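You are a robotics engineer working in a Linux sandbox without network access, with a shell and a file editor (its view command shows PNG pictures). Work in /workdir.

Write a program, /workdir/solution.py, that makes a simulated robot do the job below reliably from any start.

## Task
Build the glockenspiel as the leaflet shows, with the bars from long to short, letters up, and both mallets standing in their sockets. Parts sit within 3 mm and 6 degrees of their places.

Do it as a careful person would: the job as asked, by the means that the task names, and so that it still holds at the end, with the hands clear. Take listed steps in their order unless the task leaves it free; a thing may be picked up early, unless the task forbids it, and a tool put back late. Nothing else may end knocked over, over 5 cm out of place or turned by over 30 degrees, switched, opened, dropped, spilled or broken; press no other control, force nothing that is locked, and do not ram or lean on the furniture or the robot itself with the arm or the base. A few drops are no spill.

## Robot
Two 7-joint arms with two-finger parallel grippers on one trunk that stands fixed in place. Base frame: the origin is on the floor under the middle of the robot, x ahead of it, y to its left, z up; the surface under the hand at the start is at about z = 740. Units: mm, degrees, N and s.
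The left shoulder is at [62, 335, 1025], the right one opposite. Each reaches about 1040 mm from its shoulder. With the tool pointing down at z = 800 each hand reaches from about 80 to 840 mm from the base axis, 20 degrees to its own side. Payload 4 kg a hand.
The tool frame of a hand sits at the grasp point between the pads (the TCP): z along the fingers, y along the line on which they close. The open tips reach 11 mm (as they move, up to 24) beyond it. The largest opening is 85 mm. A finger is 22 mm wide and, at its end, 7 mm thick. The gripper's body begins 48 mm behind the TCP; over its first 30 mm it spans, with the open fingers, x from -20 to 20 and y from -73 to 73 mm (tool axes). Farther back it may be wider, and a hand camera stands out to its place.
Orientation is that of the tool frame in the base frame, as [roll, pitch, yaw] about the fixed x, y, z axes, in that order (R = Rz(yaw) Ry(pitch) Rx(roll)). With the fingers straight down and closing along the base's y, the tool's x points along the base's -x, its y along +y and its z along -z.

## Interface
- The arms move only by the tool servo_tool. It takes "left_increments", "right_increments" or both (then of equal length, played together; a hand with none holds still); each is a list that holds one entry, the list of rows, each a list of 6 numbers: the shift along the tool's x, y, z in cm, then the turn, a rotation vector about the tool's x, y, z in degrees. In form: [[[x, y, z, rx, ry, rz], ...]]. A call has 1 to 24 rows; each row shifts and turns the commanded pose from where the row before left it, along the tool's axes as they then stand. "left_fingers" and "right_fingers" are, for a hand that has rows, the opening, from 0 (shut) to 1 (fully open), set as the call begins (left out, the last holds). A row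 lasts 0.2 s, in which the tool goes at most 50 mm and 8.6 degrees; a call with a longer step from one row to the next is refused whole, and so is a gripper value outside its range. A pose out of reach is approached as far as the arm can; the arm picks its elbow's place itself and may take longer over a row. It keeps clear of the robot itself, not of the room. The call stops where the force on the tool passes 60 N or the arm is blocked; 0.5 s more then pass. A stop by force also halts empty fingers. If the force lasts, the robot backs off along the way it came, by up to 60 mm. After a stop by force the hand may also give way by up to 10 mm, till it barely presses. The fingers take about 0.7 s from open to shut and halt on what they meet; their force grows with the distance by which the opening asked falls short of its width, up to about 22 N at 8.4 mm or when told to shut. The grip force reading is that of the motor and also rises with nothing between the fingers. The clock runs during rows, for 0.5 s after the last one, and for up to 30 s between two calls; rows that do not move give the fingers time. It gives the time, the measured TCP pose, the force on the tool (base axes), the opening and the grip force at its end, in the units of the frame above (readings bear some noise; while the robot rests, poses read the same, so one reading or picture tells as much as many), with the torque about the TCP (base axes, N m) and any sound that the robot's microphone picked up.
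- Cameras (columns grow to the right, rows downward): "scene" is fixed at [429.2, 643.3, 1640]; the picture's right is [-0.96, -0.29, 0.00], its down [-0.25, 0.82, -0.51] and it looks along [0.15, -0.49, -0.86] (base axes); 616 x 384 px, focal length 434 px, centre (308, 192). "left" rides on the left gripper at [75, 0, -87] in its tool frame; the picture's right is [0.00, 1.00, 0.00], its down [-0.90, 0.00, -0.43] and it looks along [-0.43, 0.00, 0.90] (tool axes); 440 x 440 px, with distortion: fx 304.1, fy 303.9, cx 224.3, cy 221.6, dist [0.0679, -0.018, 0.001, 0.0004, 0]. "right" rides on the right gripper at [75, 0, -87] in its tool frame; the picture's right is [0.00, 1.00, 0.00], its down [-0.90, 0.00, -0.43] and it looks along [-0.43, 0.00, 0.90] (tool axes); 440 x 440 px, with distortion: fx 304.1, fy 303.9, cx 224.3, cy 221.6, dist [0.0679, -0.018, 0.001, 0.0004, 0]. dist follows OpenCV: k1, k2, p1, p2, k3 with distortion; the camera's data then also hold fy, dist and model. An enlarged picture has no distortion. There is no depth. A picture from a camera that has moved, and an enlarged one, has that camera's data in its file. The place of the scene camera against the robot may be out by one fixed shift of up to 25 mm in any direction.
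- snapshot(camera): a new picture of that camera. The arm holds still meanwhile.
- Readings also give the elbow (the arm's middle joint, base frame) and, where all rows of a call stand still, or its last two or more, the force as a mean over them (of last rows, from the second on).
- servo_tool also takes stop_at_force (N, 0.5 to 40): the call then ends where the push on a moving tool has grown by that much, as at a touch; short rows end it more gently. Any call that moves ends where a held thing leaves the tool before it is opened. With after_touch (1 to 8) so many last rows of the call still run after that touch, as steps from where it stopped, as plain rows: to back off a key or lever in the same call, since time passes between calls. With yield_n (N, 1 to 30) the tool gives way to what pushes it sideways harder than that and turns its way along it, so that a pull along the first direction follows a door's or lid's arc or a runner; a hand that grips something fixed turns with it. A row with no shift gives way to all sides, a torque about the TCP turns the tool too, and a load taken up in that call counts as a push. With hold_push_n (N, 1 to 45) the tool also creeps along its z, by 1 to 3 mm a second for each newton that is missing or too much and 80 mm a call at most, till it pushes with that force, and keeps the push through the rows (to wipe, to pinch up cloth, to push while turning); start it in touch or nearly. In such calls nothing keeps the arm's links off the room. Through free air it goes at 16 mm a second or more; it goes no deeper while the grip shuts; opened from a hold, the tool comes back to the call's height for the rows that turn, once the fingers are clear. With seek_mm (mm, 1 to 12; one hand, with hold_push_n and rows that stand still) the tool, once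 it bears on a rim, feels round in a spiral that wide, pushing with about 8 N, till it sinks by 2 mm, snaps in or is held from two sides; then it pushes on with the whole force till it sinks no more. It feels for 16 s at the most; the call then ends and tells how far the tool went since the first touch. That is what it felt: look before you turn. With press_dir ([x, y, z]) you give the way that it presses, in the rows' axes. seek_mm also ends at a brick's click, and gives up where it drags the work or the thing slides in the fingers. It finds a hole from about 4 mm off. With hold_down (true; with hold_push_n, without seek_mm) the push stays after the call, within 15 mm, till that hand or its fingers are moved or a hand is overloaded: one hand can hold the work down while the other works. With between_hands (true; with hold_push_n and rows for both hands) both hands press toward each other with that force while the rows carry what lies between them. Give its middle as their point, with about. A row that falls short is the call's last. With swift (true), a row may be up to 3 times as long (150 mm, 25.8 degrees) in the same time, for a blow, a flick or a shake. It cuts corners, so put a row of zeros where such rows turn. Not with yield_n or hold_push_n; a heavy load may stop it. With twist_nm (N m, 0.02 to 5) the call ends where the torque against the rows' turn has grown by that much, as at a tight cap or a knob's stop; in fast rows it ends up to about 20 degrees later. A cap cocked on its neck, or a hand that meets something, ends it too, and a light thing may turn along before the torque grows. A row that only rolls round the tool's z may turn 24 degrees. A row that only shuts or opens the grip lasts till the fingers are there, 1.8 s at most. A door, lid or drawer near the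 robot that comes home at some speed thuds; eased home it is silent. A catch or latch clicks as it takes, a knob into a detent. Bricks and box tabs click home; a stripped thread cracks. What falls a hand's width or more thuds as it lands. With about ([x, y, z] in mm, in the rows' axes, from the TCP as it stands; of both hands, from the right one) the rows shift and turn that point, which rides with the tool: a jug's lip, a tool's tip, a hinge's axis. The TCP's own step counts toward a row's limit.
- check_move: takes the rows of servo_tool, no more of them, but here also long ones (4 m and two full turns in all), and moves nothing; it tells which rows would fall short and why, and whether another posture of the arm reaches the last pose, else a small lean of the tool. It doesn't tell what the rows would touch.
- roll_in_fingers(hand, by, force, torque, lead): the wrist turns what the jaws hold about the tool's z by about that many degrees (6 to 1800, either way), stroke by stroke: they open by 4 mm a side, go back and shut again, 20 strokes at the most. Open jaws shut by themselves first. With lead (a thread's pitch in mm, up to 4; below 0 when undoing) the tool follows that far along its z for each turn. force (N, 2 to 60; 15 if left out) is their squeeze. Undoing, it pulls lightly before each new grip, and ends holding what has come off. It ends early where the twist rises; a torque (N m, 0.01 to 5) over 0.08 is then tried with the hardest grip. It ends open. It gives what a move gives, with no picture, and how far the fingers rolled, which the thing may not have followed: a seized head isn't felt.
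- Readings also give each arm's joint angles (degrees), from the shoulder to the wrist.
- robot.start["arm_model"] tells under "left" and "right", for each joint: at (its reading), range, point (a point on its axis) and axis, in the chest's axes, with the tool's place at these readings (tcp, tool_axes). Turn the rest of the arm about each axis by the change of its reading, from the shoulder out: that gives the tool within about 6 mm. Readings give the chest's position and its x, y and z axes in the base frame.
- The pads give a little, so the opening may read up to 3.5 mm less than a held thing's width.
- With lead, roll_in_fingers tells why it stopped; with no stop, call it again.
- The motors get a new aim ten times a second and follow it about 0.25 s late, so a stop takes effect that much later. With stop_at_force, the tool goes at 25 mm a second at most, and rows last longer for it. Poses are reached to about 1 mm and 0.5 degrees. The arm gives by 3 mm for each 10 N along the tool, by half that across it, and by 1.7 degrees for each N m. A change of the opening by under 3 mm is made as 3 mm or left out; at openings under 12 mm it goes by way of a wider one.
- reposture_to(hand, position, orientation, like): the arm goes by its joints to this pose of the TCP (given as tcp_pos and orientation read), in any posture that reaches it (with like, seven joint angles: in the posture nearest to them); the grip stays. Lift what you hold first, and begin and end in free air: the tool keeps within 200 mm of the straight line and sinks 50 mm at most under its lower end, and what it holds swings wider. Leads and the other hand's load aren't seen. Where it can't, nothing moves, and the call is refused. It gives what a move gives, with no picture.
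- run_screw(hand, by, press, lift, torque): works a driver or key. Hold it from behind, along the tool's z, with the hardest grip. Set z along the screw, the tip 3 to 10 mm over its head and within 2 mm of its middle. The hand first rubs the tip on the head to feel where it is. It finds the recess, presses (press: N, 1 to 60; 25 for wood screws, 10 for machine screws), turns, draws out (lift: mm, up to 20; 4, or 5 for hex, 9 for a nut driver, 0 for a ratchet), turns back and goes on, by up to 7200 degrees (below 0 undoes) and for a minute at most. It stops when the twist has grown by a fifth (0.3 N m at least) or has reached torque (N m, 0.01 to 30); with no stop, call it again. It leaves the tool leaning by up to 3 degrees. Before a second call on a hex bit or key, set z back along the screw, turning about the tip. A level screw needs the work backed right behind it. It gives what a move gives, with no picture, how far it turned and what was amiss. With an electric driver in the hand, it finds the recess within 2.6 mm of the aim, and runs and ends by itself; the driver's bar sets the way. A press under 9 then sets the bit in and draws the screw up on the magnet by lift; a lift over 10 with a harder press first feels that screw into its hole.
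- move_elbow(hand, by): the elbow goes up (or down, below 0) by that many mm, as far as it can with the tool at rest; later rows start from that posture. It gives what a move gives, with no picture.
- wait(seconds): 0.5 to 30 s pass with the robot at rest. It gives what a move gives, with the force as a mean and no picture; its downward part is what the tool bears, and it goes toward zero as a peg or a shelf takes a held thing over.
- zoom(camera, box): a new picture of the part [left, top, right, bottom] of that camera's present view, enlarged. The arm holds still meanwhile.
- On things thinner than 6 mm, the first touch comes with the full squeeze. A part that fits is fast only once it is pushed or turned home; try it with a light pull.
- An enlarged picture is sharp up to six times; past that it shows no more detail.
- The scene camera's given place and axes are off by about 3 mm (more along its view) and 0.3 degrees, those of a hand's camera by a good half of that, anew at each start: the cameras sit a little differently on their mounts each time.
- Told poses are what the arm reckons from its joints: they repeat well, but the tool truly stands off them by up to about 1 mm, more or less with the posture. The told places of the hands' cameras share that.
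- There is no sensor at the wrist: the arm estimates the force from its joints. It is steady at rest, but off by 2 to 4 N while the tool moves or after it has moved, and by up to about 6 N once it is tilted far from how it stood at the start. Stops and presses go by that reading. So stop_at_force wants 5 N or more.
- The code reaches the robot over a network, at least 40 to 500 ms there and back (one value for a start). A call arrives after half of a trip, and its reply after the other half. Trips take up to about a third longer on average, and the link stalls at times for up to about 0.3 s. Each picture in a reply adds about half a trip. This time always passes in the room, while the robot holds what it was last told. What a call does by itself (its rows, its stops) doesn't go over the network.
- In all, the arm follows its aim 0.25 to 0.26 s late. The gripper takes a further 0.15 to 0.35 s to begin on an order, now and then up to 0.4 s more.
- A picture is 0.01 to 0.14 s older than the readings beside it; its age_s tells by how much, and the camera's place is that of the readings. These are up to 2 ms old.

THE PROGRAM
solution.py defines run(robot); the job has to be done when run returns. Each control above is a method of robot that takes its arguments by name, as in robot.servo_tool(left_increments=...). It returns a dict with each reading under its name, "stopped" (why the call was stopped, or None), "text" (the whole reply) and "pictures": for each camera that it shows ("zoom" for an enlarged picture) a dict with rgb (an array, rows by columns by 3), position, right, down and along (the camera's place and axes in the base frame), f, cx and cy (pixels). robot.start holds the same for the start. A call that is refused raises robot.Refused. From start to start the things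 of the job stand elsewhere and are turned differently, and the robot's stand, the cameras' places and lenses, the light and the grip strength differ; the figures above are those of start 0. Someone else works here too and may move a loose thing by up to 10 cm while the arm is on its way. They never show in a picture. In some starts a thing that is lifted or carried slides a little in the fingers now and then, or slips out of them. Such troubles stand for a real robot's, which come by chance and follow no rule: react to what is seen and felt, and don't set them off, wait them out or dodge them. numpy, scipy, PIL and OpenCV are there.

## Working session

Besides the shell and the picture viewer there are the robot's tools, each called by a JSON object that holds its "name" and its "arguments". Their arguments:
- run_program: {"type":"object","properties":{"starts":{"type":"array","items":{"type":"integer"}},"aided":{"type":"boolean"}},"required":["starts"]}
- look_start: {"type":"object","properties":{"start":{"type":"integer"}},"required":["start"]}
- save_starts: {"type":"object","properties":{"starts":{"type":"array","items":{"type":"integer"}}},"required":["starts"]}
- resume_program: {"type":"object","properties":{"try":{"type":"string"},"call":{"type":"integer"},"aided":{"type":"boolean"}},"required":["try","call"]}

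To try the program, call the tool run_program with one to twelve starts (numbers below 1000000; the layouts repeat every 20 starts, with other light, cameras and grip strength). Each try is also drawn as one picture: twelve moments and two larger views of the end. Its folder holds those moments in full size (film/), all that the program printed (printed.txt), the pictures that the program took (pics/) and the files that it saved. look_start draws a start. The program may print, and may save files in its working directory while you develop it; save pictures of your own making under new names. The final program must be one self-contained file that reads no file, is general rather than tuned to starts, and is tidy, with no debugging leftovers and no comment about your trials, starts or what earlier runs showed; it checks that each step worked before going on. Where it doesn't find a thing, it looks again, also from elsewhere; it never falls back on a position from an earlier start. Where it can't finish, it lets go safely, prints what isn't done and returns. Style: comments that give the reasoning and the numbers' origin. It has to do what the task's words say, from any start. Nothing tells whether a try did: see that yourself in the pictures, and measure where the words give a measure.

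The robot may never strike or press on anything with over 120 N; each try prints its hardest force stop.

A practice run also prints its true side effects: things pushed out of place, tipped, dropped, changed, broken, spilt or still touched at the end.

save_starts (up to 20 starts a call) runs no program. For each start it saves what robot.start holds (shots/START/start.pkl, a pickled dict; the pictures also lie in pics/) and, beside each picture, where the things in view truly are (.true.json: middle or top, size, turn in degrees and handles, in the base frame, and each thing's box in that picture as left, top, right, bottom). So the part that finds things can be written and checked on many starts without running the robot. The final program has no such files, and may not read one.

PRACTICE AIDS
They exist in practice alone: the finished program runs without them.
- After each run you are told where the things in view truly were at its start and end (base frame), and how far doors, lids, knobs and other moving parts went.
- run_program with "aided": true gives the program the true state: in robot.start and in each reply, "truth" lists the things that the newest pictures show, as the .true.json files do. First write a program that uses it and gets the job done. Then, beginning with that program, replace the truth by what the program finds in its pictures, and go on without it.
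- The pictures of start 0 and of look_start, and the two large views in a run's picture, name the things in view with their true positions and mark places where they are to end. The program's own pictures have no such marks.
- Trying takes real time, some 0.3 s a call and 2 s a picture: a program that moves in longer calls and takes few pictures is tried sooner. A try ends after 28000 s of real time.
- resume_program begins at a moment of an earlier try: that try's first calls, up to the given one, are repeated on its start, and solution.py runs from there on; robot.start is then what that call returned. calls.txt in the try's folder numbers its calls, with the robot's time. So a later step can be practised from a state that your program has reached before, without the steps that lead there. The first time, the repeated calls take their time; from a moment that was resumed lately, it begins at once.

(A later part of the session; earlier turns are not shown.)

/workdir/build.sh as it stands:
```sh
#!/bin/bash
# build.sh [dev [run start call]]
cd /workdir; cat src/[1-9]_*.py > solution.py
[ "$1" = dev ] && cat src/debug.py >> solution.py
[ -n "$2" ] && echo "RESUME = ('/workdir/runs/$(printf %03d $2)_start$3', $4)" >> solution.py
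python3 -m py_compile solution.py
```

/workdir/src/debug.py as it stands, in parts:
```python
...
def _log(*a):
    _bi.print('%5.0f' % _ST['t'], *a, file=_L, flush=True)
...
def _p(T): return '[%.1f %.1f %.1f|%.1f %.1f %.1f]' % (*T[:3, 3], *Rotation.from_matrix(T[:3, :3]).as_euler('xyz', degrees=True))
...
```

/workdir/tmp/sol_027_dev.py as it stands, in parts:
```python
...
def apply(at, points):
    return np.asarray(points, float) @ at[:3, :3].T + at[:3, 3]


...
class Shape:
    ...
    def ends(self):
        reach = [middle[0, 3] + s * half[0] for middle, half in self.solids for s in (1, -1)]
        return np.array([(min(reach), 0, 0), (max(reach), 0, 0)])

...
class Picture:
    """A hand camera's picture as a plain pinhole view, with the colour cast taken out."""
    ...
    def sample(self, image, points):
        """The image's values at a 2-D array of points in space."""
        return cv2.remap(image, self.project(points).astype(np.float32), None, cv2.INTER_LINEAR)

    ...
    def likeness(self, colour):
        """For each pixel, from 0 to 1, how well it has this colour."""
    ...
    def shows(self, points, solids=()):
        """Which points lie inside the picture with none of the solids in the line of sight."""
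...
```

```bash
cd /workdir && cat src/3_arm.py src/debug.py
```

```text
# ---------------------------------------------------------------- moving

DOWN = pose(roll=180)       # a tool that points down on a part, with its camera towards the part's x


class Setback(Exception):
    """A step did not work; the part is looked for and tried again."""


class FellShort(Setback):
    """An arm did not get to a pose."""


class Hindered(Setback):
    """The fingers did not get round a part."""


class Missing(Setback):
    """The whole table has been searched in vain."""


@contextmanager
def tolerated():
    """Reports a setback and goes on."""
    try:
        yield
    except Setback as setback:
        print(setback)


class Arm:
    CAMERA = np.array([75, 0, -87])     # in the tool's axes, from the robot's description
    # Balls (x, y, z, radius) in the tool's axes that stand for knuckles, body, camera and wrist.
    BULK = np.array([(0, 35, -45, 24), (0, -35, -45, 24), (0, 0, -90, 42), (80, 0, -95, 30),
                     (50, 0, -190, 40), (0, 0, -200, 50), (0, 0, -310, 55)])

    def __init__(self, robot, side):
        self.robot, self.side = robot, side
        model = robot.start['arm_model'][side]
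        self.sense = np.sign(model['axis'][6][2])       # the arms are mirror images; the hands point down
        self.read(robot.start)
        self.aim = self.tool            # the commanded pose, from which the rows of each call go on
        joints = np.array([*model['point'], model['tcp']])
        self.shoulder = robot.start['chest position'] + joints[1] @ robot.start['chest axes']
        self.upper, self.fore, self.hand = np.linalg.norm(np.diff(joints[[1, 3, 5, 7]], axis=0), axis=1)
        self.parking = pose(470, np.sign(self.shoulder[1]) * 460, TABLE + 260) @ DOWN    # high up before its shoulder
        self.white = white_point(robot.start['pictures'][side]['rgb'])
        self.mount = np.zeros(3)        # how far the camera is known to sit off its told place, in tool axes
        self.load = None                # (part, its pose in the tool's axes) while one is held

    def read(self, reply):
        roll, pitch, yaw = reply[f'{self.side}_orientation']
        self.tool = pose(*reply[f'{self.side}_tcp_pos'], yaw, pitch, roll)
        self.opening = reply[f'{self.side}_width']
        joints = reply[f'{self.side}_joint angles']
        self.bent_back = min(joints[1], joints[5]) < 0      # shoulder or wrist: their neighbours soon run out of turn
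        self.last_joint = self.sense * joints[6]

    def picture(self, shot):
        shot = dict(shot, position=shot['position'] + self.tool[:3, :3] @ self.mount)
        # The camera's place against the fingers is told to about 2 mm, which would mask a flank of a mallet's shaft.
        slack = 8 if self.load and isinstance(self.load[0], Mallet) else 0
        return Picture(shot, self.white, gripper_solids(self.tool, self.opening + slack))

    def look(self, around=None):
        """A picture from this hand; or only the 80 pixels around a given one, enlarged."""
        if around is None:
            reply = self.robot.snapshot(camera=self.side)
        else:
            u, v = (int(c) for c in np.clip(around, 40, 399))
            reply = self.robot.zoom(camera=self.side, box=[u - 40, v - 40, u + 40, v + 40])
        if f'{self.side}_tcp_pos' in reply:
            self.read(reply)
        return self.picture(reply['pictures'][self.side if around is None else 'zoom'])

    def lower_camera(self, picture, error):
        """This picture, just taken, shows things too high by `error`.  Corrects it and all later ones."""
        self.mount += self.tool[:3, :3].T @ (0, 0, -error)
        picture.eye -= (0, 0, error)

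    def wrist(self, tool):
        return apply(tool, (0, 0, -self.hand)) - self.shoulder

    def bearing(self, tool):
        x, y, _ = self.wrist(tool)
        return np.degrees(np.arctan2(y, x))

    def twist(self, tool, near=0.0):
        """About what the last joint reads at this pose: the hand's heading against the arm's."""
        return near + wrap(heading(tool) - self.bearing(tool) - near)

    def strain(self, tool):
        """How awkward a pose is with the elbow up: 0 is easy, infinite is out of reach."""
        wrist = self.wrist(tool)
        span = np.linalg.norm(wrist)
        spare = self.upper + self.fore - span
        if spare < 14 or span < 255:        # the elbow bends from 2 to 145 degrees; this leaves a margin
            return np.inf
        out = wrist / span
        along = (self.upper ** 2 - self.fore ** 2 + span ** 2) / (2 * span)
        elbow = along * out + np.sqrt(self.upper ** 2 - along ** 2) * unit((0, 0, 1) - out[2] * out)
        forearm = unit(wrist - elbow)
        bend = np.degrees(np.arccos(forearm @ tool[:3, 2]))
        roll = np.degrees(np.arccos(np.clip(unit(np.cross(forearm, tool[:3, 2])) @ unit(np.cross((0, 0, 1), out)), -1, 1)))
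        if bend > 110 or roll > 115:        # the wrist bends up to 117; more roll means passing its dead centre
            return np.inf
        # Near these limits the arm follows less exactly, or has to swing its elbow aside.
        return (max(0, 45 - spare) / 10 + max(0, 310 - span) / 30 + max(0, 30 - bend) / 10 + max(0, roll - 70) / 20
                + max(0, abs(self.twist(tool)) - 135) / 15 + max(0, 60 - elbow[:2] @ unit(out[:2])) / 30)

    def way(self, a, b, stride, wound):
        """Evenly spaced poses from a to b, turning the way round that keeps the last joint in range."""
        wound = self.twist(a, wound)
        target = self.twist(b, wound)
        if abs(target) > max(190, abs(wound) + 5):      # the joint ends at 175, and the elbow's swing adds some 20
            target = wrap(target)
        swing = target - wound + wrap(self.bearing(b) - self.bearing(a))
        rest = offset(pose(yaw=swing) @ a, b)[3:]
        count = int(max(np.linalg.norm(b[:3, 3] - a[:3, 3]) / stride, (abs(swing) + np.linalg.norm(rest)) / 8)) + 1
        poses = []
        for t in np.arange(1, count + 1) / count:
            poses.append(pose(yaw=swing * t) @ a @ nudge(np.r_[0, 0, 0, rest * t]))
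            poses[-1][:3, 3] = a[:3, 3] + t * (b[:3, 3] - a[:3, 3])
        return poses, target

    def lags(self, aim, give):
        lag = offset(aim, self.tool)
        return np.linalg.norm(lag[:3]) > give or np.linalg.norm(lag[3:]) > 2

    def servo(self, poses, opening=None, **options):
        """One call through these poses.  Gives why it stopped, or None."""
        rows = [(offset(a, b) / (10, 10, 10, 1, 1, 1)).tolist() for a, b in zip([self.aim, *poses], poses)]
        options[f'{self.side}_increments'] = [rows]
        if opening is not None:
            options[f'{self.side}_fingers'] = float(np.clip(opening / 85, 0, 1))
        try:
            reply = self.robot.servo_tool(**options)
        except self.robot.Refused as refusal:
            raise Setback(f'the {self.side} arm refused a move: {refusal}')
        self.read(reply)
        aim = poses[-1]
        give = 10 if 'stop_at_force' in options else 4      # an arm that presses on something lags without failing
        if not reply['stopped'] and self.lags(aim, give):   # it may not have come to rest yet
            self.read(self.robot.wait(seconds=1))
        if reply['stopped'] or self.lags(aim, give):
            # The robot takes its command back to where the tool got to on the way.
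            nearest = min([self.aim, *poses], key=lambda p: np.linalg.norm(offset(p, self.tool) * (1, 1, 1, 5, 5, 5)))
            aim = nearest if np.linalg.norm(offset(nearest, self.tool)[3:]) < .6 else self.tool
            aim = aim.copy()
            aim[:3, 3] = self.tool[:3, 3]
        self.aim = aim
        return reply['stopped']

    def path(self, goals):
        """The poses from the present aim by way of each goal."""
        poses, wound = [self.aim], self.last_joint
        for goal in goals:
            more, wound = self.way(poses[-1], goal, 32 if self.load else 45, wound)
            poses += more
        return poses[1:]

    def passable(self, goals):
        return all(np.isfinite(self.strain(tool)) for tool in self.path(goals))

    def move(self, *goals, opening=None):
        """Through free air, by way of each goal."""
        poses = self.path(goals)
        for rows in np.array_split(np.array(poses), -(-len(poses) // 24)):
            stopped = self.servo(list(rows), opening)
            self.check_load()
            miss = offset(self.aim, rows[-1])
            if not stopped and 0.01 < np.linalg.norm(miss * (1, 1, 1, 3, 3, 3)) < 20:     # a small miss can be made up
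                stopped = self.servo([rows[-1]])
            if stopped or not np.allclose(self.aim, rows[-1]):
                raise FellShort(f'the {self.side} arm fell short of a pose: {stopped or "out of reach"}')
        # After a stop the true command is known only to a millimetre; over many moves the readings tell it.
        self.aim = self.aim @ nudge(.2 * offset(self.aim, self.tool))

    def reposture(self, goal, like=None):
        """By the joints to this pose, into the posture nearest to `like`, or else the plain one with the elbow up."""
        like = like or (self.sense * self.bearing(goal), 10, 0, 100, 0, 70, self.sense * self.twist(goal))
        angles = Rotation.from_matrix(goal[:3, :3]).as_euler('xyz', degrees=True)
        try:
            self.read(self.robot.reposture_to(hand=self.side, position=goal[:3, 3].tolist(), orientation=angles.tolist(),
                                              like=[float(angle) for angle in like]))
        except self.robot.Refused as refusal:
            raise FellShort(f'the {self.side} arm refused a posture: {refusal}')
        self.aim = self.tool
        self.check_load()

    def follow(self, poses, force=7):
        """Slowly through these poses.  Tells whether something was touched first."""
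        for first in range(0, len(poses), 24):
            if self.servo(poses[first:first + 24], stop_at_force=force):
                return True
        return False

    def feel(self, goal, stride, force=7):
        return self.follow(self.way(self.aim, goal, stride, self.last_joint)[0], force)

    def creep(self, goal, points):
        """Comes down the last 4 mm to the goal in short steps and steers out the joints' sticking (up to
        1 mm), so that the given points of the load stand true.  Gives the correction, in base axes."""
        wanted, trim = apply(goal, points), np.eye(4)
        middle, arms = pose(*wanted.mean(0)), (wanted - wanted.mean(0))[:, :2]
        for height in (4, 2, 0, 0, 0):
            if self.follow([trim @ raised(goal, height)]):
                self.check_load()
                raise Setback('something is in the way')
            errors = (wanted - apply(self.tool, points))[:, :2]
            if height == 0 and np.linalg.norm(errors, axis=1).max() < .55:      # the joints slip in steps of twice that
                break
            turn = np.degrees((arms[:, 0] * errors[:, 1] - arms[:, 1] * errors[:, 0]).sum() / ((arms ** 2).sum() + 1))
            trim = middle @ pose(*.5 * errors.mean(0), 0, yaw=.5 * turn) @ np.linalg.inv(middle) @ trim
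        return trim

    def grip(self, opening):
        self.servo([self.aim], opening)

    def check_load(self):
        if self.load and self.opening < self.load[0].width / 2:
            part, self.load = self.load[0], None
            raise Setback(f'the {part.name} slipped out of the fingers')




# ================= development hooks (not part of the final program)
import pickle as _pk, sys as _sys, traceback as _tb, builtins as _bi, time as _time
_L = open('log.txt', 'w'); _N = [0]; _ST = {'t': 0, 'calls': 0, 'truth': None}
def _log(*a):
    _bi.print('%5.0f' % _ST['t'], *a, file=_L, flush=True)
def print(*a):
    _log('PRINT', *a); _bi.print(*a)
def _desc(s): return (type(s).__name__, getattr(s, 'index', None), [(_desc(p), a) for p, a in getattr(s, 'fitted', [])])
def _mk(d): return globals()[d[0]](*([d[1]] if d[1] is not None else []))
def _f(v): return '[' + ' '.join('%.2f' % x for x in v) + ']'
def _p(T): return '[%.1f %.1f %.1f|%.1f %.1f %.1f]' % (*T[:3, 3], *Rotation.from_matrix(T[:3, :3]).as_euler('xyz', degrees=True))
_look = Arm.look
def _look2(self, around=None):
    pic = _look(self, around); _N[0] += 1; pic.n = _N[0]
    d = dict(pic.__dict__); d['rgb'] = np.float16(d['rgb']); d.pop('hsv'); d['tool'] = self.tool; d['opening'] = self.opening
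    _pk.dump(d, open('p%03d.pkl' % pic.n, 'wb')); _log('look', pic.n, self.side, _p(self.tool), self.opening)
    return pic
Arm.look = _look2
_fit = fit; _FITS = []
def fit(picture, shape, at, doubts, solids=()):
    out, q = _fit(picture, shape, at, doubts, solids); n = getattr(picture, 'n', 0); fr = _sys._getframe(1)
    while fr.f_code.co_name in ('refine', '<genexpr>', '<listcomp>', 'fit_held'): fr = fr.f_back
    who = fr.f_code.co_name
    if who not in ('locate', 'hunt'): _log('  fit', n, who, shape.name, 'q=%.2f' % q, _p(out), 'moved', _f(offset(at, out)))
    _FITS.append((n, who, _desc(shape), at, out, q, list(solids), doubts))
    return out, q
_servo = Arm.servo
def _servo2(self, poses, opening=None, **o):
    s = _servo(self, poses, opening, **o); r = self._reply
    _log('servo', _ST['calls'], _sys._getframe(1).f_code.co_name, self.side[0], len(poses), _p(self.tool), 'lag', _f(offset(poses[-1], self.tool)), 'w', self.opening,
         'F', r[self.side + '_contact_force'], 'q', [int(x) for x in r[self.side + '_joint angles']], 'ey', int(r[self.side + '_elbow'][1]), s or '', [l for l in r['text'].split('\n') if 'sound' in l or 'heard' in l or 'hand ' in l and 'stopped' not in l] or '')
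    return s
Arm.servo = _servo2
_read = Arm.read
def _read2(self, reply):
    self._reply = reply; _ST['t'] = reply.get('t', _ST['t']); _read(self, reply)
Arm.read = _read2
def _trace(name):
    f = getattr(Builder, name)
    def g(self, *a, **k):
        if name in ('put_on', 'insert'):
            _ST.setdefault('states', {})[_ST['calls']] = _pk.dumps(dict(frame_at=self.frame_at, fitted=[(_desc(p), x) for p, x in self.frame.fitted], back=self.back, homes=self.homes, active=self.active and self.active.side,
                arms=[dict(mount=m.mount, white=m.white, aim=m.aim, load=m.load and (_desc(m.load[0]), m.load[1])) for m in self.arms], start={k: v for k, v in _ST['start'].items() if k != 'pictures'}))
            _log('STATE', _ST['calls'], name)
        _log('>>', name, *[getattr(x, 'name', getattr(x, 'side', '')) for x in a]); r = f(self, *a, **k)
        if name == 'see_load': _log('   held', _p(a[0].load[1]), 'mount', _f(a[0].mount))
        elif name == 'free_spots': _log('   plan spots', len(r), r and _p(r[0]))
        elif name == 'plan': _log('   plan', r and r[0].side, r and _p(r[1]))
        elif isinstance(r, (bool, np.bool_)): _log('<<', name, r)
        return r
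    setattr(Builder, name, g)
for _n in ('put_on', 'inspect', 'lay_down', 'turn_over', 'find', 'shift', 'seize', 'free_spots', 'shows_seated', 'thread', 'swing_on', 'put_back', 'drag', 'lift', 'park', 'pick', 'insert', 'seated', 'see_load', 'plan', 'survey'): _trace(_n)
class _Count:
    def __init__(s, r): s.r = r; s.start = r.start; s.Refused = r.Refused
    def __getattr__(s, k):
        f = getattr(s.r, k)
        def g(**a):
            _ST['calls'] += 1; r = f(**a)
            if r.get('truth'): _ST['truth'] = r['truth']
            return r
        return g
_insert = Builder.insert
def _truth(part):
    T = _ST['truth'] or []; T = T['things'] if isinstance(T, dict) else T
    for t in T:
        if (t['size'][1] == part.length and 'bar' in t['name'] if isinstance(part, Bar) else part.name.split()[-1] in t['name'] and 'board' not in t['name']):
            _log('  TRUTH', t['name'], t['centre'], t['size'], {k: v for k, v in t.items() if k not in ('name', 'centre', 'size', 'box')})
def _insert2(self, arm, part, seat, attempt):
    n = _ST['step']
    if 'DROPS' in globals() and n in DROPS and n not in _ST.setdefault('dropped', set()):
        if 'TURNS' in globals():
            rng = np.random.default_rng(int(abs(self.frame_at[0, 3]) * 1000) + n); _ST['dropped'].add(n)
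            arm.move(pose(*rng.uniform(-15, 15, 2), 15) @ arm.aim @ pose(yaw=rng.uniform(*TURNS) * np.sign(arm.last_joint))); _log('DROP', _p(arm.tool @ arm.load[1]))
            arm.servo([arm.aim], part.width + 14); arm.servo([arm.aim], 0); arm.check_load()
        _ST['dropped'].add(n); rng = np.random.default_rng(int(abs(self.frame_at[0, 3]) * 1000) + n)
        hold = np.linalg.inv(arm.load[1]); turn = self.placing(arm, part, seat, hold)[1]
        goal = self.outlook(part, self.frame_at @ seat @ turn @ hold)
        way = arm.way(*(lifted(t, self.safe_height(arm)) for t in (arm.aim, goal)), 10, arm.last_joint)[0]
        far = rng.uniform(*globals().get('SPAN', (0, 220)))
        k = int(np.argmin([abs(np.linalg.norm((w - way[0])[:3, 3]) - far) for w in way]))
        arm.move(lifted(arm.aim, self.safe_height(arm)), way[k]); _log('DROP', k, len(way), _p(arm.tool @ arm.load[1]))
        arm.servo([arm.aim], part.width + 14); arm.servo([arm.aim], 0); arm.check_load()
    return _insert(self, arm, part, seat, attempt)
Builder.insert = _insert2
_put_on = Builder.put_on
def _put_on2(self, part, seat):
    global letter_side
    n = _ST['step'] = _ST.get('step', len(self.frame.fitted) - 1) + 1
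    if n in globals().get('FLIPS', ()):
        _, at = self.find([part]); self.rest = home = raised(levelled(at), TABLE + RIBS - at[2, 3]); keep = letter_side; self.homes = [home]
        try:
            _log('DROP flip'); self.turn_over(part, home)
        except Setback as s: self.clear_up(part, s)
        letter_side = keep
    if n >= globals().get('STOP', 99): return False
    ok = _put_on(self, part, seat)
    if not ok and 'DROPS' in globals() and n > 1: _log('PRINT FAILED', part.name); return not self.active.load
    return ok
Builder.put_on = _put_on2
_thread = Builder.thread
def _thread2(self, arm, goal, attempt):
    down = _thread(self, arm, goal, attempt)
    if down and attempt == 0 and _ST['step'] in globals().get('PULLS', ()):
        _log('DROP pull'); arm.move(raised(arm.aim, 6) @ pose(1, 1, roll=2)); return False
    return down
Builder.thread = _thread2
_find = Builder.find
def _find2(self, shapes, near=None):
    try: return _find(self, shapes, near)
    finally:
        if near is not None and shapes[0] is not self.frame: _truth(shapes[0])
Builder.find = _find2
_se = shaft_end
def shaft_end(picture, top):
    r = _se(picture, top); _log('  fit', picture.n, 'see_foot', None if r is None else _f(offset(top, pose(*r))[:2])); return r
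_hunt = hunt
def hunt(pictures, shape, count=4):
    r = _hunt(pictures, shape, count); _log('  hunt', [p.n for p in pictures], shape.name, *['%.2f %s' % (q, _p(a)) for q, a in r if q > .3]); return r
_run = run
def run(robot):
    t0 = _time.time()
    robot = _Count(robot)
    if 'RESUME' in globals():
        S = _pk.loads(_pk.load(open(RESUME[0] + '/states.pkl', 'rb'))[RESUME[1]]); _ST['calls'] = RESUME[1]
        st = dict(S['start']); st.update(robot.wait(seconds=.5)); st['pictures'] = {h: robot.snapshot(camera=h)['pictures'][h] for h in ('left', 'right')}
        robot.start = st; init = Builder.__init__
        def init2(self, r):
            init(self, r); self.frame_at, self.back = S['frame_at'], S['back']; self.frame.fitted = [(_mk(d), x) for d, x in S['fitted']]
            for m, d in zip(self.arms, S['arms']):
                m.mount, m.white, m.aim, m.load = d['mount'], d['white'], d['aim'] if np.abs(offset(d['aim'], m.tool)).max() < 3 else m.tool, d['load'] and (_mk(d['load'][0]), d['load'][1])
                if m.side == S['active']: self.active = m
            self.homes = S.get('homes') or [f[4] for f in _pk.load(open(RESUME[0] + '/fits.pkl', 'rb')) if f[1] == 'inspect' and f[7][3] == 0 and f[2][0] == 'Bar']
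            self.sights = []; self.standing = [x for p, x in self.frame.fitted if isinstance(p, Mallet)]
        Builder.__init__ = init2
    _ST['start'] = robot.start
    try: _run(robot)
    except Exception: _log(_tb.format_exc()); _bi.print(_tb.format_exc()[-150:])
    _pk.dump(_FITS, open('fits.pkl', 'wb')); _pk.dump(_ST.get('states'), open('states.pkl', 'wb')); _log('real', _time.time() - t0)
```

```bash
cd /workdir && cat src/1_parts.py
```

```text
"""Builds the glockenspiel in the leaflet's order: two pin rails, eleven bars, two mallets.

Every fit has about half a millimetre of play, less than the error of the cameras' mounts.  So
the hand that holds a part also looks at it and at its place in one picture: the errors are the
same for both and drop out of the short move that is left.

Units are mm, degrees and N.  A pose is a 4 x 4 matrix.  A part's x runs along its length, its y
across it, where the fingers close, and its z up.
"""
from contextlib import contextmanager
from functools import cached_property
from itertools import product

import cv2
import numpy as np
from scipy.spatial.transform import Rotation

TABLE = 740.0           # height of the table, from the robot's description
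MAT, RIBS = 6.0, 14.0   # tops of the mats and of the ribs that the parts lie on, over the table

# The kit's sizes, measured in enlarged pictures taken from several sides.
PITCH = 24.5                                    # from pin to pin
WALL_TOP, DOWEL_TOP, DOWEL_X = 30.5, 47.0, 141.6
SOCKETS, SOCKET_TOP, SOCKET_DEPTH = ((85.15, 77.5), (129.85, 77.5)), 38.0, 31.0
RAIL_TOP, FELT_TOP, PIN_TOP = 12.0, 13.9, 29.0  # over the rail's underside
BAR_WIDTH, BAR_THICK = 20.0, 4.0
NODE = 0.276                                    # a bar's holes lie this share of its length off its middle
HEAD_AT, HEAD_RADIUS, SHAFT_RADIUS = 165.0, 9.4, 3.0    # from the mallet's tip
SPREAD = NODE * 5 / PITCH                       # slope of a rail: each bar is 5 mm shorter than the last
RAIL_Y = NODE * 105                             # half the rails' distance under the middle bar

# Hue (degrees), its tolerance, and the ranges of saturation and brightness, once the table is white.
COLOURS = {
    'red': (1, 9, (.42, 1.1), (.1, 9)), 'orange': (26, 8, (.64, 1.1), (.2, 9)),
    'yellow': (49, 9, (.55, 1.1), (.2, 9)), 'green': (125, 22, (.33, 1.1), (.12, 9)),
    'teal': (184, 15, (.42, 1.1), (.12, 9)), 'blue': (222, 13, (.42, 1.1), (.12, 9)),
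    'purple': (267, 20, (.33, 1.1), (.12, 9)), 'pale': (36, 14, (.13, .5), (.3, 9)),
    'brown': (15, 16, (.14, .75), (.08, .52)), 'dark': (0, 999, (-1, 2), (-1, .24)),
    'vivid': (0, 999, (.27, 1.1), (.1, 9)),
}
# Mixes of red, green and blue that fall off outwards at an edge; all zero stands for any change.
WARM, DARK, LIGHT, ANY = (.7, 0, -.7), (-.58, -.58, -.58), (.58, .58, .58), (0, 0, 0)


# ---------------------------------------------------------------- poses

def pose(x=0.0, y=0.0, z=0.0, yaw=0.0, pitch=0.0, roll=0.0):
    out = np.eye(4)
    out[:3, :3] = Rotation.from_euler('xyz', [roll, pitch, yaw], degrees=True).as_matrix()
    out[:3, 3] = x, y, z
    return out


def nudge(step):
    """The pose of a shift and a rotation vector, given as six numbers."""
    out = pose(*step[:3])
    out[:3, :3] = Rotation.from_rotvec(step[3:], degrees=True).as_matrix()
    return out


def offset(a, b):
    """The six numbers that nudge pose a onto pose b, in a's axes."""
    d = np.linalg.inv(a) @ b
    return np.r_[d[:3, 3], Rotation.from_matrix(d[:3, :3]).as_rotvec(degrees=True)]


def apply(at, points):
    return np.asarray(points, float) @ at[:3, :3].T + at[:3, 3]


def raised(at, height):
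    return pose(z=height) @ at


def heading(at):
    """Where x points on the table.  Taken from y, which stays level however far a hand leans."""
    level = np.cross(at[:3, 1], [0, 0, 1 if at[2, 2] > 0 else -1])
    return np.degrees(np.arctan2(level[1], level[0]))


def levelled(at):
    """The pose without its slope and its roll."""
    return pose(*at[:3, 3], np.degrees(np.arctan2(at[1, 0], at[0, 0])))


def squared(at):
    """The pose that a hand comes in square to.  The pads put a small roll right, and at more than
    25 degrees a knuckle would meet the table."""
    roll, pitch, yaw = Rotation.from_matrix(at[:3, :3]).as_euler('xyz', degrees=True)
    return pose(*at[:3, 3], yaw, pitch, np.clip(roll, -25, 25) if abs(roll) > 10 else 0)


def aslant(at):
    """Whether a part slopes or rolls by twice as much as two wide views can tell."""
    return (np.abs(at[2, :2]) > np.sin(np.radians((6, 15)))).any()


def wrap(angle):
    return (angle + 180) % 360 - 180


def unit(v):
    v = np.asarray(v, float)
    return v / (np.linalg.norm(v, axis=-1, keepdims=True) + 1e-12)


# ---------------------------------------------------------------- shapes of the parts
# An outline is an array with a row per point: place, tangent, outward direction, colour mix.

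def box(x, y, z, at=np.eye(4)):
    """A solid from its three spans, as (pose of its middle, half sizes)."""
    spans = np.array([x, y, z], float)
    return at @ pose(*spans.mean(1)), np.abs(spans[:, 1] - spans[:, 0]) / 2


def line(a, b, outward, mix, gap=3.0):
    a, b = np.array(a, float), np.array(b, float)
    n = max(2, int(np.linalg.norm(b - a) / gap))
    points = a + (b - a) * ((np.arange(n) + .5) / n)[:, None]
    return np.hstack([points, np.tile(np.r_[unit(b - a), outward, mix], (n, 1))])


def arc(centre, radius, mix, n, start=(1, 0, 0), normal=(0, 0, 1), span=360):
    """Part of a circle, reaching equally far to both sides of the direction `start`."""
    u = unit(start)
    v = np.cross(unit(normal), u)
    a = np.radians(span * ((np.arange(n) + .5) / n - .5))[:, None]
    radial = np.cos(a) * u + np.sin(a) * v
    return np.hstack([np.array(centre) + radius * radial, np.cos(a) * v - np.sin(a) * u, radial, np.tile(mix, (n, 1))])


def rod(a, b, radius, eye, mix, gap=3.0):
    """The two flanks of a cylinder as the eye sees them."""
    a, b = np.array(a, float), np.array(b, float)
    side = unit(np.cross(b - a, eye - a))
    return np.vstack([line(a + s * radius * side, b + s * radius * side, s * side, mix, gap) for s in (1, -1)])


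def slab(half_x, half_y, low, high, eye, mix, corner=1.0):
    """Rim of a plate.  Where the eye sees a side face, that face's lower edge is the rim."""
    rows = []
    for s in (1, -1):
        z = low if s * eye[1] > half_y else high
        rows.append(line((corner - half_x, s * half_y, z), (half_x - corner, s * half_y, z), (0, s, 0), mix))
        z = low if s * eye[0] > half_x else high
        rows.append(line((s * half_x, corner - half_y, z), (s * half_x, half_y - corner, z), (s, 0, 0), mix, 1.0))
    return np.vstack(rows)


def moved(outline, at):
    turn = at[:3, :3].T
    return np.hstack([apply(at, outline[:, :3]), outline[:, 3:6] @ turn, outline[:, 6:9] @ turn, outline[:, 9:]])


def tint(colour):
    """The mix that measures how much of this colour a pixel has, whatever its grey."""
    rgb = cv2.cvtColor(np.float32([[[COLOURS[colour][0], 1, 1]]]), cv2.COLOR_HSV2RGB)[0, 0]
    return unit(rgb - rgb.mean())


class Shape:
    """solids: boxes that hide what is behind them.  patches: (colour, boxes), as seen from above.
    rests: heights of the origin when it lies on ribs, table or mat.  slope: its pitch on the table.
    flips, depth: the headings of a hand that takes it, and how far its tips go under the origin.
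    leeway: how far from the origin it can be taken as well.
    landing: its pose as it is let go, in the axes of the pose that it then settles in."""
    solids = patches = holes = ()
    pinned, flips, leeway, slope, landing = False, (0, 180), 0.0, 0.0, np.eye(4)

    def outline(self, eye):
        raise NotImplementedError

    def outline_at(self, at, eye, fitted=False):
        """Once a part is fitted, pins fill its holes and hide their rims."""
        rims = [] if fitted else [arc((x, 0, self.hole_top), self.hole_radius, self.hole_mix, 12) for x, _, _ in self.holes]
        return moved(np.vstack([self.outline(apply(np.linalg.inv(at), eye)), *rims]), at)

    @property
    def ends(self):
        reach = [middle[0, 3] + s * half[0] for middle, half in self.solids for s in (1, -1)]
        return np.array([(min(reach), 0, 0), (max(reach), 0, 0)])

    def solids_at(self, at):
        return [(at @ middle, half) for middle, half in self.solids]


class Bar(Shape):
    """Origin in the middle of the underside; x towards the top of the letter."""
    width, depth, turns, rests = BAR_WIDTH, 4.5, np.arange(0, 180, 3), (RIBS, 0, MAT)

    def __init__(self, index, backlit=False):
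        self.index, self.length = index, 130 - 5 * index
        self.colour = ('red', 'orange', 'yellow', 'green', 'teal', 'blue', 'purple')[index % 7]
        self.letter = 'CDEFGAB'[index % 7]
        self.name, self.leeway = f'{self.length} mm {self.colour} bar', self.length / 2 - 10
        self.holes = np.array([(s * NODE * self.length, 0, 0) for s in (1, -1)])
        self.mix = np.array(ANY) if backlit else tint(self.colour)
        self.hole_top, self.hole_radius, self.hole_mix = BAR_THICK, 2.45, -self.mix
        self.solids = [box((-self.length / 2, self.length / 2), (-10, 10), (0, BAR_THICK))]
        self.patches = [(self.colour, self.solids)]
        # Its place on the frame, with the letter upright for a player who has the long bars on the left.
        self.seat = pose((index - 5) * PITCH, 0, WALL_TOP + FELT_TOP, yaw=90)

    def outline(self, eye):
        return slab(self.length / 2, BAR_WIDTH / 2, .3, BAR_THICK - .3, eye, self.mix, corner=3)


class Rail(Shape):
    """Origin in the middle of the underside.  The two rails are alike, and so are their ends."""
    name, width, turns, rests = 'pin rail', 13.8, np.arange(0, 180, 1.5), (RIBS, 0, MAT)
    depth = -2          # the tips have to stay over the wall that the rail comes to lie on
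    pins, pinned = np.arange(-5, 6) * PITCH * np.hypot(1, SPREAD), True
    holes = np.array([(s * DOWEL_X * np.hypot(1, SPREAD), 0, 0) for s in (1, -1)])
    hole_top, hole_radius, hole_mix = RAIL_TOP, 3.25, DARK
    solids = [box((-152.5, 152.5), (-6.9, 6.9), (0, RAIL_TOP))]
    patches = [('red', [box((-134.8, 134.8), (-5, 5), (RAIL_TOP, FELT_TOP))])]
    seats = [pose(0, s * RAIL_Y, WALL_TOP, yaw=-s * np.degrees(np.arctan(SPREAD))) for s in (1, -1)]

    def outline(self, eye):
        rows = [slab(134.8, 5, RAIL_TOP, FELT_TOP, eye, tint('red'))]
        for x in self.pins:
            away = np.array([x - eye[0], -eye[1], 0]) + 1e-6
            rows.append(arc((x, 0, PIN_TOP - 1.3), 1.9, DARK, 5, away, span=150))    # under the tip's chamfer
            rows.append(rod((x, 0, FELT_TOP), (x, 0, PIN_TOP - 2), 1.9, eye, DARK))
        return np.vstack(rows)


class RailByPin(Rail):
    """A rail that is taken by its middle pin, which is free whatever lies beside the rail."""
    width, flips, depth = 3.8, (90, 270), -FELT_TOP - 2


class FallenRail(Shape):
    """A rail on its side, with the pins along y.  Origin under the middle of its wooden body."""
    width = 3.8         # it is taken by its middle pin
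    name, turns, rests, pinned = 'fallen pin rail', np.arange(0, 360, 1.5), (RIBS, 0, MAT), True
    rail = pose(0, -RAIL_TOP / 2, Rail.width / 2, roll=-90)     # the upright rail's axes
    solids = Rail().solids_at(rail)
    # Set on the edge of its base, 20 degrees short of upright (it would tip over at 43), it rights itself.
    landing = pose(0, Rail.width / 2, roll=-20) @ pose(0, -Rail.width / 2) @ np.linalg.inv(rail)
    patches = [('brown', solids), ('dark', [box((x - 2, x + 2), (9, 23), (5, 9)) for x in Rail.pins])]

    def outline(self, eye):
        body = slab(152.5, RAIL_TOP / 2, .3, Rail.width - .3, eye, WARM)
        body[np.abs(body[:, 6]) > .5, 9:] = ANY     # the ends are often grey with glare
        rows = [body[body[:, 7] < .5]]      # the felt blurs the pins' side
        root, tip, z = FELT_TOP - RAIL_TOP / 2, PIN_TOP - RAIL_TOP / 2, Rail.width / 2
        for x in Rail.pins:
            rows += [rod((x, root + 2, z), (x, tip - 2, z), 1.9, eye, DARK), line((x - 1, tip, z), (x + 1, tip, z), (0, 1, 0), DARK)]
        return np.vstack(rows)


class Mallet(Shape):
    """Origin on the shaft, at the grip; x towards the head."""
    name, width, depth, leeway, turns = 'mallet', 2 * SHAFT_RADIUS, 9.5, 25, np.arange(0, 360, 2)
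    rests, slope = (RIBS + SHAFT_RADIUS, 6.9, MAT + 6.9), -2.2      # off the ribs, the head props the shaft up
    tip, head = np.array([-100.0, 0, 0]), np.array([HEAD_AT - 100, 0, 0])    # held near its balance point
    # The solids are inscribed in shaft and head, or they would hide the mallet's own outline.
    solids = [box((tip[0] + 4, head[0]), (-2, 2), (-2, 2)), box((head[0] - 5.4, head[0] + 5.4), (-5.4, 5.4), (-5.4, 5.4))]
    patches = [('pale', [box((tip[0], head[0] - 10), (-3, 3), (-1, 1))]),
               ('red', [box((head[0] - 8, head[0] + 8), (-8, 8), (-1, 1))])]

    def outline(self, eye):
        sight = self.head - eye
        ball = arc(self.head, HEAD_RADIUS, ANY, 36, np.cross(sight, (0, 1, 0)), sight)      # red bars may lie behind it
        end = self.tip + (.7, 0, 0)                 # the tip is rounded off
        # Seen from the head's side, the shaft ends with the near half of the tip's rim; else with the far half.
        cap = arc(end, SHAFT_RADIUS - .2, ANY, 12, eye * (0, 1, 1) * np.sign(eye[0] - end[0]), (1, 0, 0), span=110)
        cap[:, 6:9] = (-1, 0, 0)
        return np.vstack([ball, cap, rod(self.tip + (2, 0, 0), self.head - (12, 0, 0), SHAFT_RADIUS, eye, ANY)])


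class MalletEnd(Shape):
    """A mallet's head or the last 20 mm of its shaft.  Origin in the middle of the head."""
    name = "mallet's end"

    def __init__(self, end):
        self.end, self.reach = end - Mallet.head, HEAD_RADIUS + 1 if end is Mallet.head else 20

    def outline(self, eye):
        rows = moved(Mallet().outline(eye + Mallet.head), pose(*-Mallet.head))
        return rows[np.linalg.norm(rows[:, :3] - self.end, axis=1) < self.reach]


class Frame(Shape):
    """The frame and what has been put on it.  Origin on the table, under the middle bar; x towards
    the short bars, y towards the sockets."""
    name, turns, rests = 'frame', np.arange(0, 360, 3), (0,)

    def __init__(self):
        self.fitted = []        # (part, its pose on the frame)

    @property
    def solids(self):
        walls = [box((-152, 152), (-6.5 * s, 10.2 * s), (-WALL_TOP, -.5), seat) for s, seat in zip((1, -1), Rail.seats)]
        gaps = [box(part.ends[:, 0], (-PITCH / 2, PITCH / 2), (0, 3), at)       # between the bars it is too dark to see
                for part, at in self.fitted if isinstance(part, Bar)]
        return walls + gaps + self.posts + [solid for part, at in self.fitted for solid in part.solids_at(at)]

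    @property
    def posts(self):
        return [box((x - 7, x + 7), (y - 7, y + 7), (SOCKET_TOP - 18, SOCKET_TOP - 1)) for x, y in SOCKETS]

    @property
    def patches(self):
        trough_and_plate = [box((-152, 152), (-28, 28), (0, 5)), box((74, 142), (28, 92), (0, 5))]
        return [('vivid', self.solids + trough_and_plate)]

    def outline(self, eye):
        rows = []
        for s, bare in ((1, len(self.fitted) < 1), (-1, len(self.fitted) < 2)):
            for end, out, mix in ((152.7, 1, WARM), (133, -1, LIGHT)):
                y = RAIL_Y - SPREAD * s * end - 8
                rows.append(line((s * end, -y, WALL_TOP - .2), (s * end, y, WALL_TOP - .2), (s * out, 0, 0), mix, y / 8))
            # The sockets' plate blurs a wall's outer edge, and a rail covers its inner one.
            for ends, y, out, mix in (((-151, 70 if s > 0 else 151), 10.7, 1, WARM), ((-131, 131), -7, -1, LIGHT))[:1 + bare]:
                a, b = ((x, s * (RAIL_Y - SPREAD * x + y), WALL_TOP - .2) for x in ends)
                rows.append(line(a, b, (0, s * out, 0), mix))
        # Where the eye sees a wall's outer face, there is wood on both sides of the edge.
        rows = [row for row in rows if not (np.allclose(row[0, 9:], WARM) and (eye - row[0, :3]) @ row[0, 6:9] > 10)]
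        for x, y in SOCKETS:
            away = np.array([x - eye[0], y - eye[1], 0])
            rows.append(arc((x, y, SOCKET_TOP), 10.3, DARK, 18, away, span=190))
            if not any(np.allclose(at[:2, 3], (x, y)) for _, at in self.fitted):
                rows.append(arc((x, y, SOCKET_TOP - .5), 3.7, DARK, 12))
        # Bars and mallets have play, which would blur a close measurement.
        kinds = (Rail, Bar) if eye[2] > 250 else Rail
        return np.vstack(rows + [part.outline_at(at, eye, fitted=True) for part, at in self.fitted if isinstance(part, kinds)])
```

```bash
cd /workdir && cat >> src/debug.py <<'EOF'
_sc = Picture.shows_clutter
def _sc2(self, shape, at, solids):
    points = apply(at, list(product(np.arange(*shape.ends[:, 0], 2), range(-9, 10, 2), [0])))
    vivid = self.sample(self.likeness('vivid'), points[None])[0]; seen = self.shows(points, solids)
    r = _sc(self, shape, at, solids); _log('  clutter', getattr(self, 'n', 0), _p(at), 'seen %.2f' % seen.mean(), 'area %.0f' % (4 * vivid[seen].sum()), r); return r
Picture.shows_clutter = _sc2
EOF
cat tmp/ed.py; cat tmp/ev.sh; cat tmp/chk.py; cat tmp/ml.sh; ls runs | tail -5; ls tmp/*.py | head -80
```

```text
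def sub(path, old, new):
    s=open(path).read(); assert s.count(old)==1, (path, s.count(old), old); open(path,'w').write(s.replace(old,new))
def between(path, a, b, new):
    s=open(path).read(); i=s.index(a); j=s.index(b,i); open(path,'w').write(s[:i]+new+s[j:])
P,V,A,B,D=['/workdir/src/%s.py'%n for n in('1_parts','2_vision','3_arm','4_build','debug')]
#!/bin/bash
# ev.sh run start t0 t1 : events only
d=/workdir/runs/$(printf %03d $1)_start$2; awk -v a=${3:-0} -v b=${4:-99999} '$1+0>=a && $1+0<=b' $d/log.txt | grep -E 'PRINT|DROP|TRUTH|hunt|>> (put_on|shift|turn_over|lay_down|drag)|inspect .*q=|Error|File|  plan' | awk '{k=$2 $3; if ($2=="fit" && k==p) next; p=k; print}' | sed 's/ moved.*//; s/  */ /g' | cut -c1-${5:-190}
# chk.py run... : setbacks and extra tries per start
import sys,glob,re
for r in sys.argv[1:]:
  for d in sorted(glob.glob('/workdir/runs/%03d_start*'%int(r))):
    L=open(d+'/log.txt').read();part='';out=[]
    for l in L.split('\n'):
        m=re.search(r'>> put_on (.*)',l)
        if m: part=''.join(m[1].split()[:1])
        if '<< thread False' in l: out.append(l.split()[0]+':T-'+part)
        if '<< shows_seated False' in l: out.append(l.split()[0]+':S-'+part)
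        if '>> shift' in l: out.append(l.split()[0]+':shift-'+part)
        if '>> turn_over' in l: out.append(l.split()[0]+':turn-'+part)
        if 'PRINT' in l: out.append(l.split()[0]+':'+'_'.join(l.split()[-4:]))
        if 'Error' in l: out.append(l)
    print(d.split('/')[-1],' '.join(out))
#!/bin/bash
# ml.sh run start : mallet events
t=$(grep -m1 'put_on mallet' /workdir/runs/$(printf %03d $1)_start$2/log.txt | awk '{print $1}')
/workdir/tmp/sm.sh $1 $2 $t 99999 150 | grep -E 'held|see_foot|<< thread|PRINT|inspect mallet|see_load mallet q|shows_seated mallet|>> shift' | sed 's/ mount.*//; s/ moved.*//; s/  */ /g; s/\(q=[0-9.]*\).*/\1/; s/fit [0-9]* //; s/ mallet//; s/^ [0-9]* //' | tr '\n' ';' | sed 's/;inspect/\ninspect/g' | fold -w 250; echo
028_start0
029_start0
030_start41
031_start35
032_start43
tmp/chk.py
tmp/col.py
tmp/dv.py
tmp/e1.py
tmp/e2.py
tmp/e21.py
tmp/e3.py
tmp/e4.py
tmp/e5.py
tmp/e6.py
tmp/e7.py
tmp/ed.py
tmp/fit1.py
tmp/fit2.py
tmp/fit3.py
tmp/fitgeo.py
tmp/gb.py
tmp/geo.py
tmp/ins.py
tmp/leaf.py
tmp/lf.py
tmp/lib.py
tmp/m1.py
tmp/m10.py
tmp/m11.py
tmp/m12.py
tmp/m2.py
tmp/m3.py
tmp/m4.py
tmp/m5.py
tmp/m6.py
tmp/m7.py
tmp/m8.py
tmp/m9.py
tmp/mal.py
tmp/mont.py
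tmp/mont2.py
tmp/mt.py
tmp/ov.py
tmp/pl.py
tmp/qs.py
tmp/raw.py
tmp/sol_027_dev.py
tmp/sw.py
tmp/t1.py
tmp/t10.py
tmp/t11.py
tmp/t12.py
tmp/t13.py
tmp/t14.py
tmp/t15.py
tmp/t2.py
tmp/t20.py
tmp/t21.py
tmp/t22.py
tmp/t3.py
tmp/t4.py
tmp/t5.py
tmp/t6.py
tmp/t7.py
tmp/t8.py
tmp/t9.py
```

```bash
cd /workdir && ./build.sh dev && echo "DROPS={4,9,11,13,14}; SPAN=(0,150)" >> solution.py
```

```text
(no output)
```

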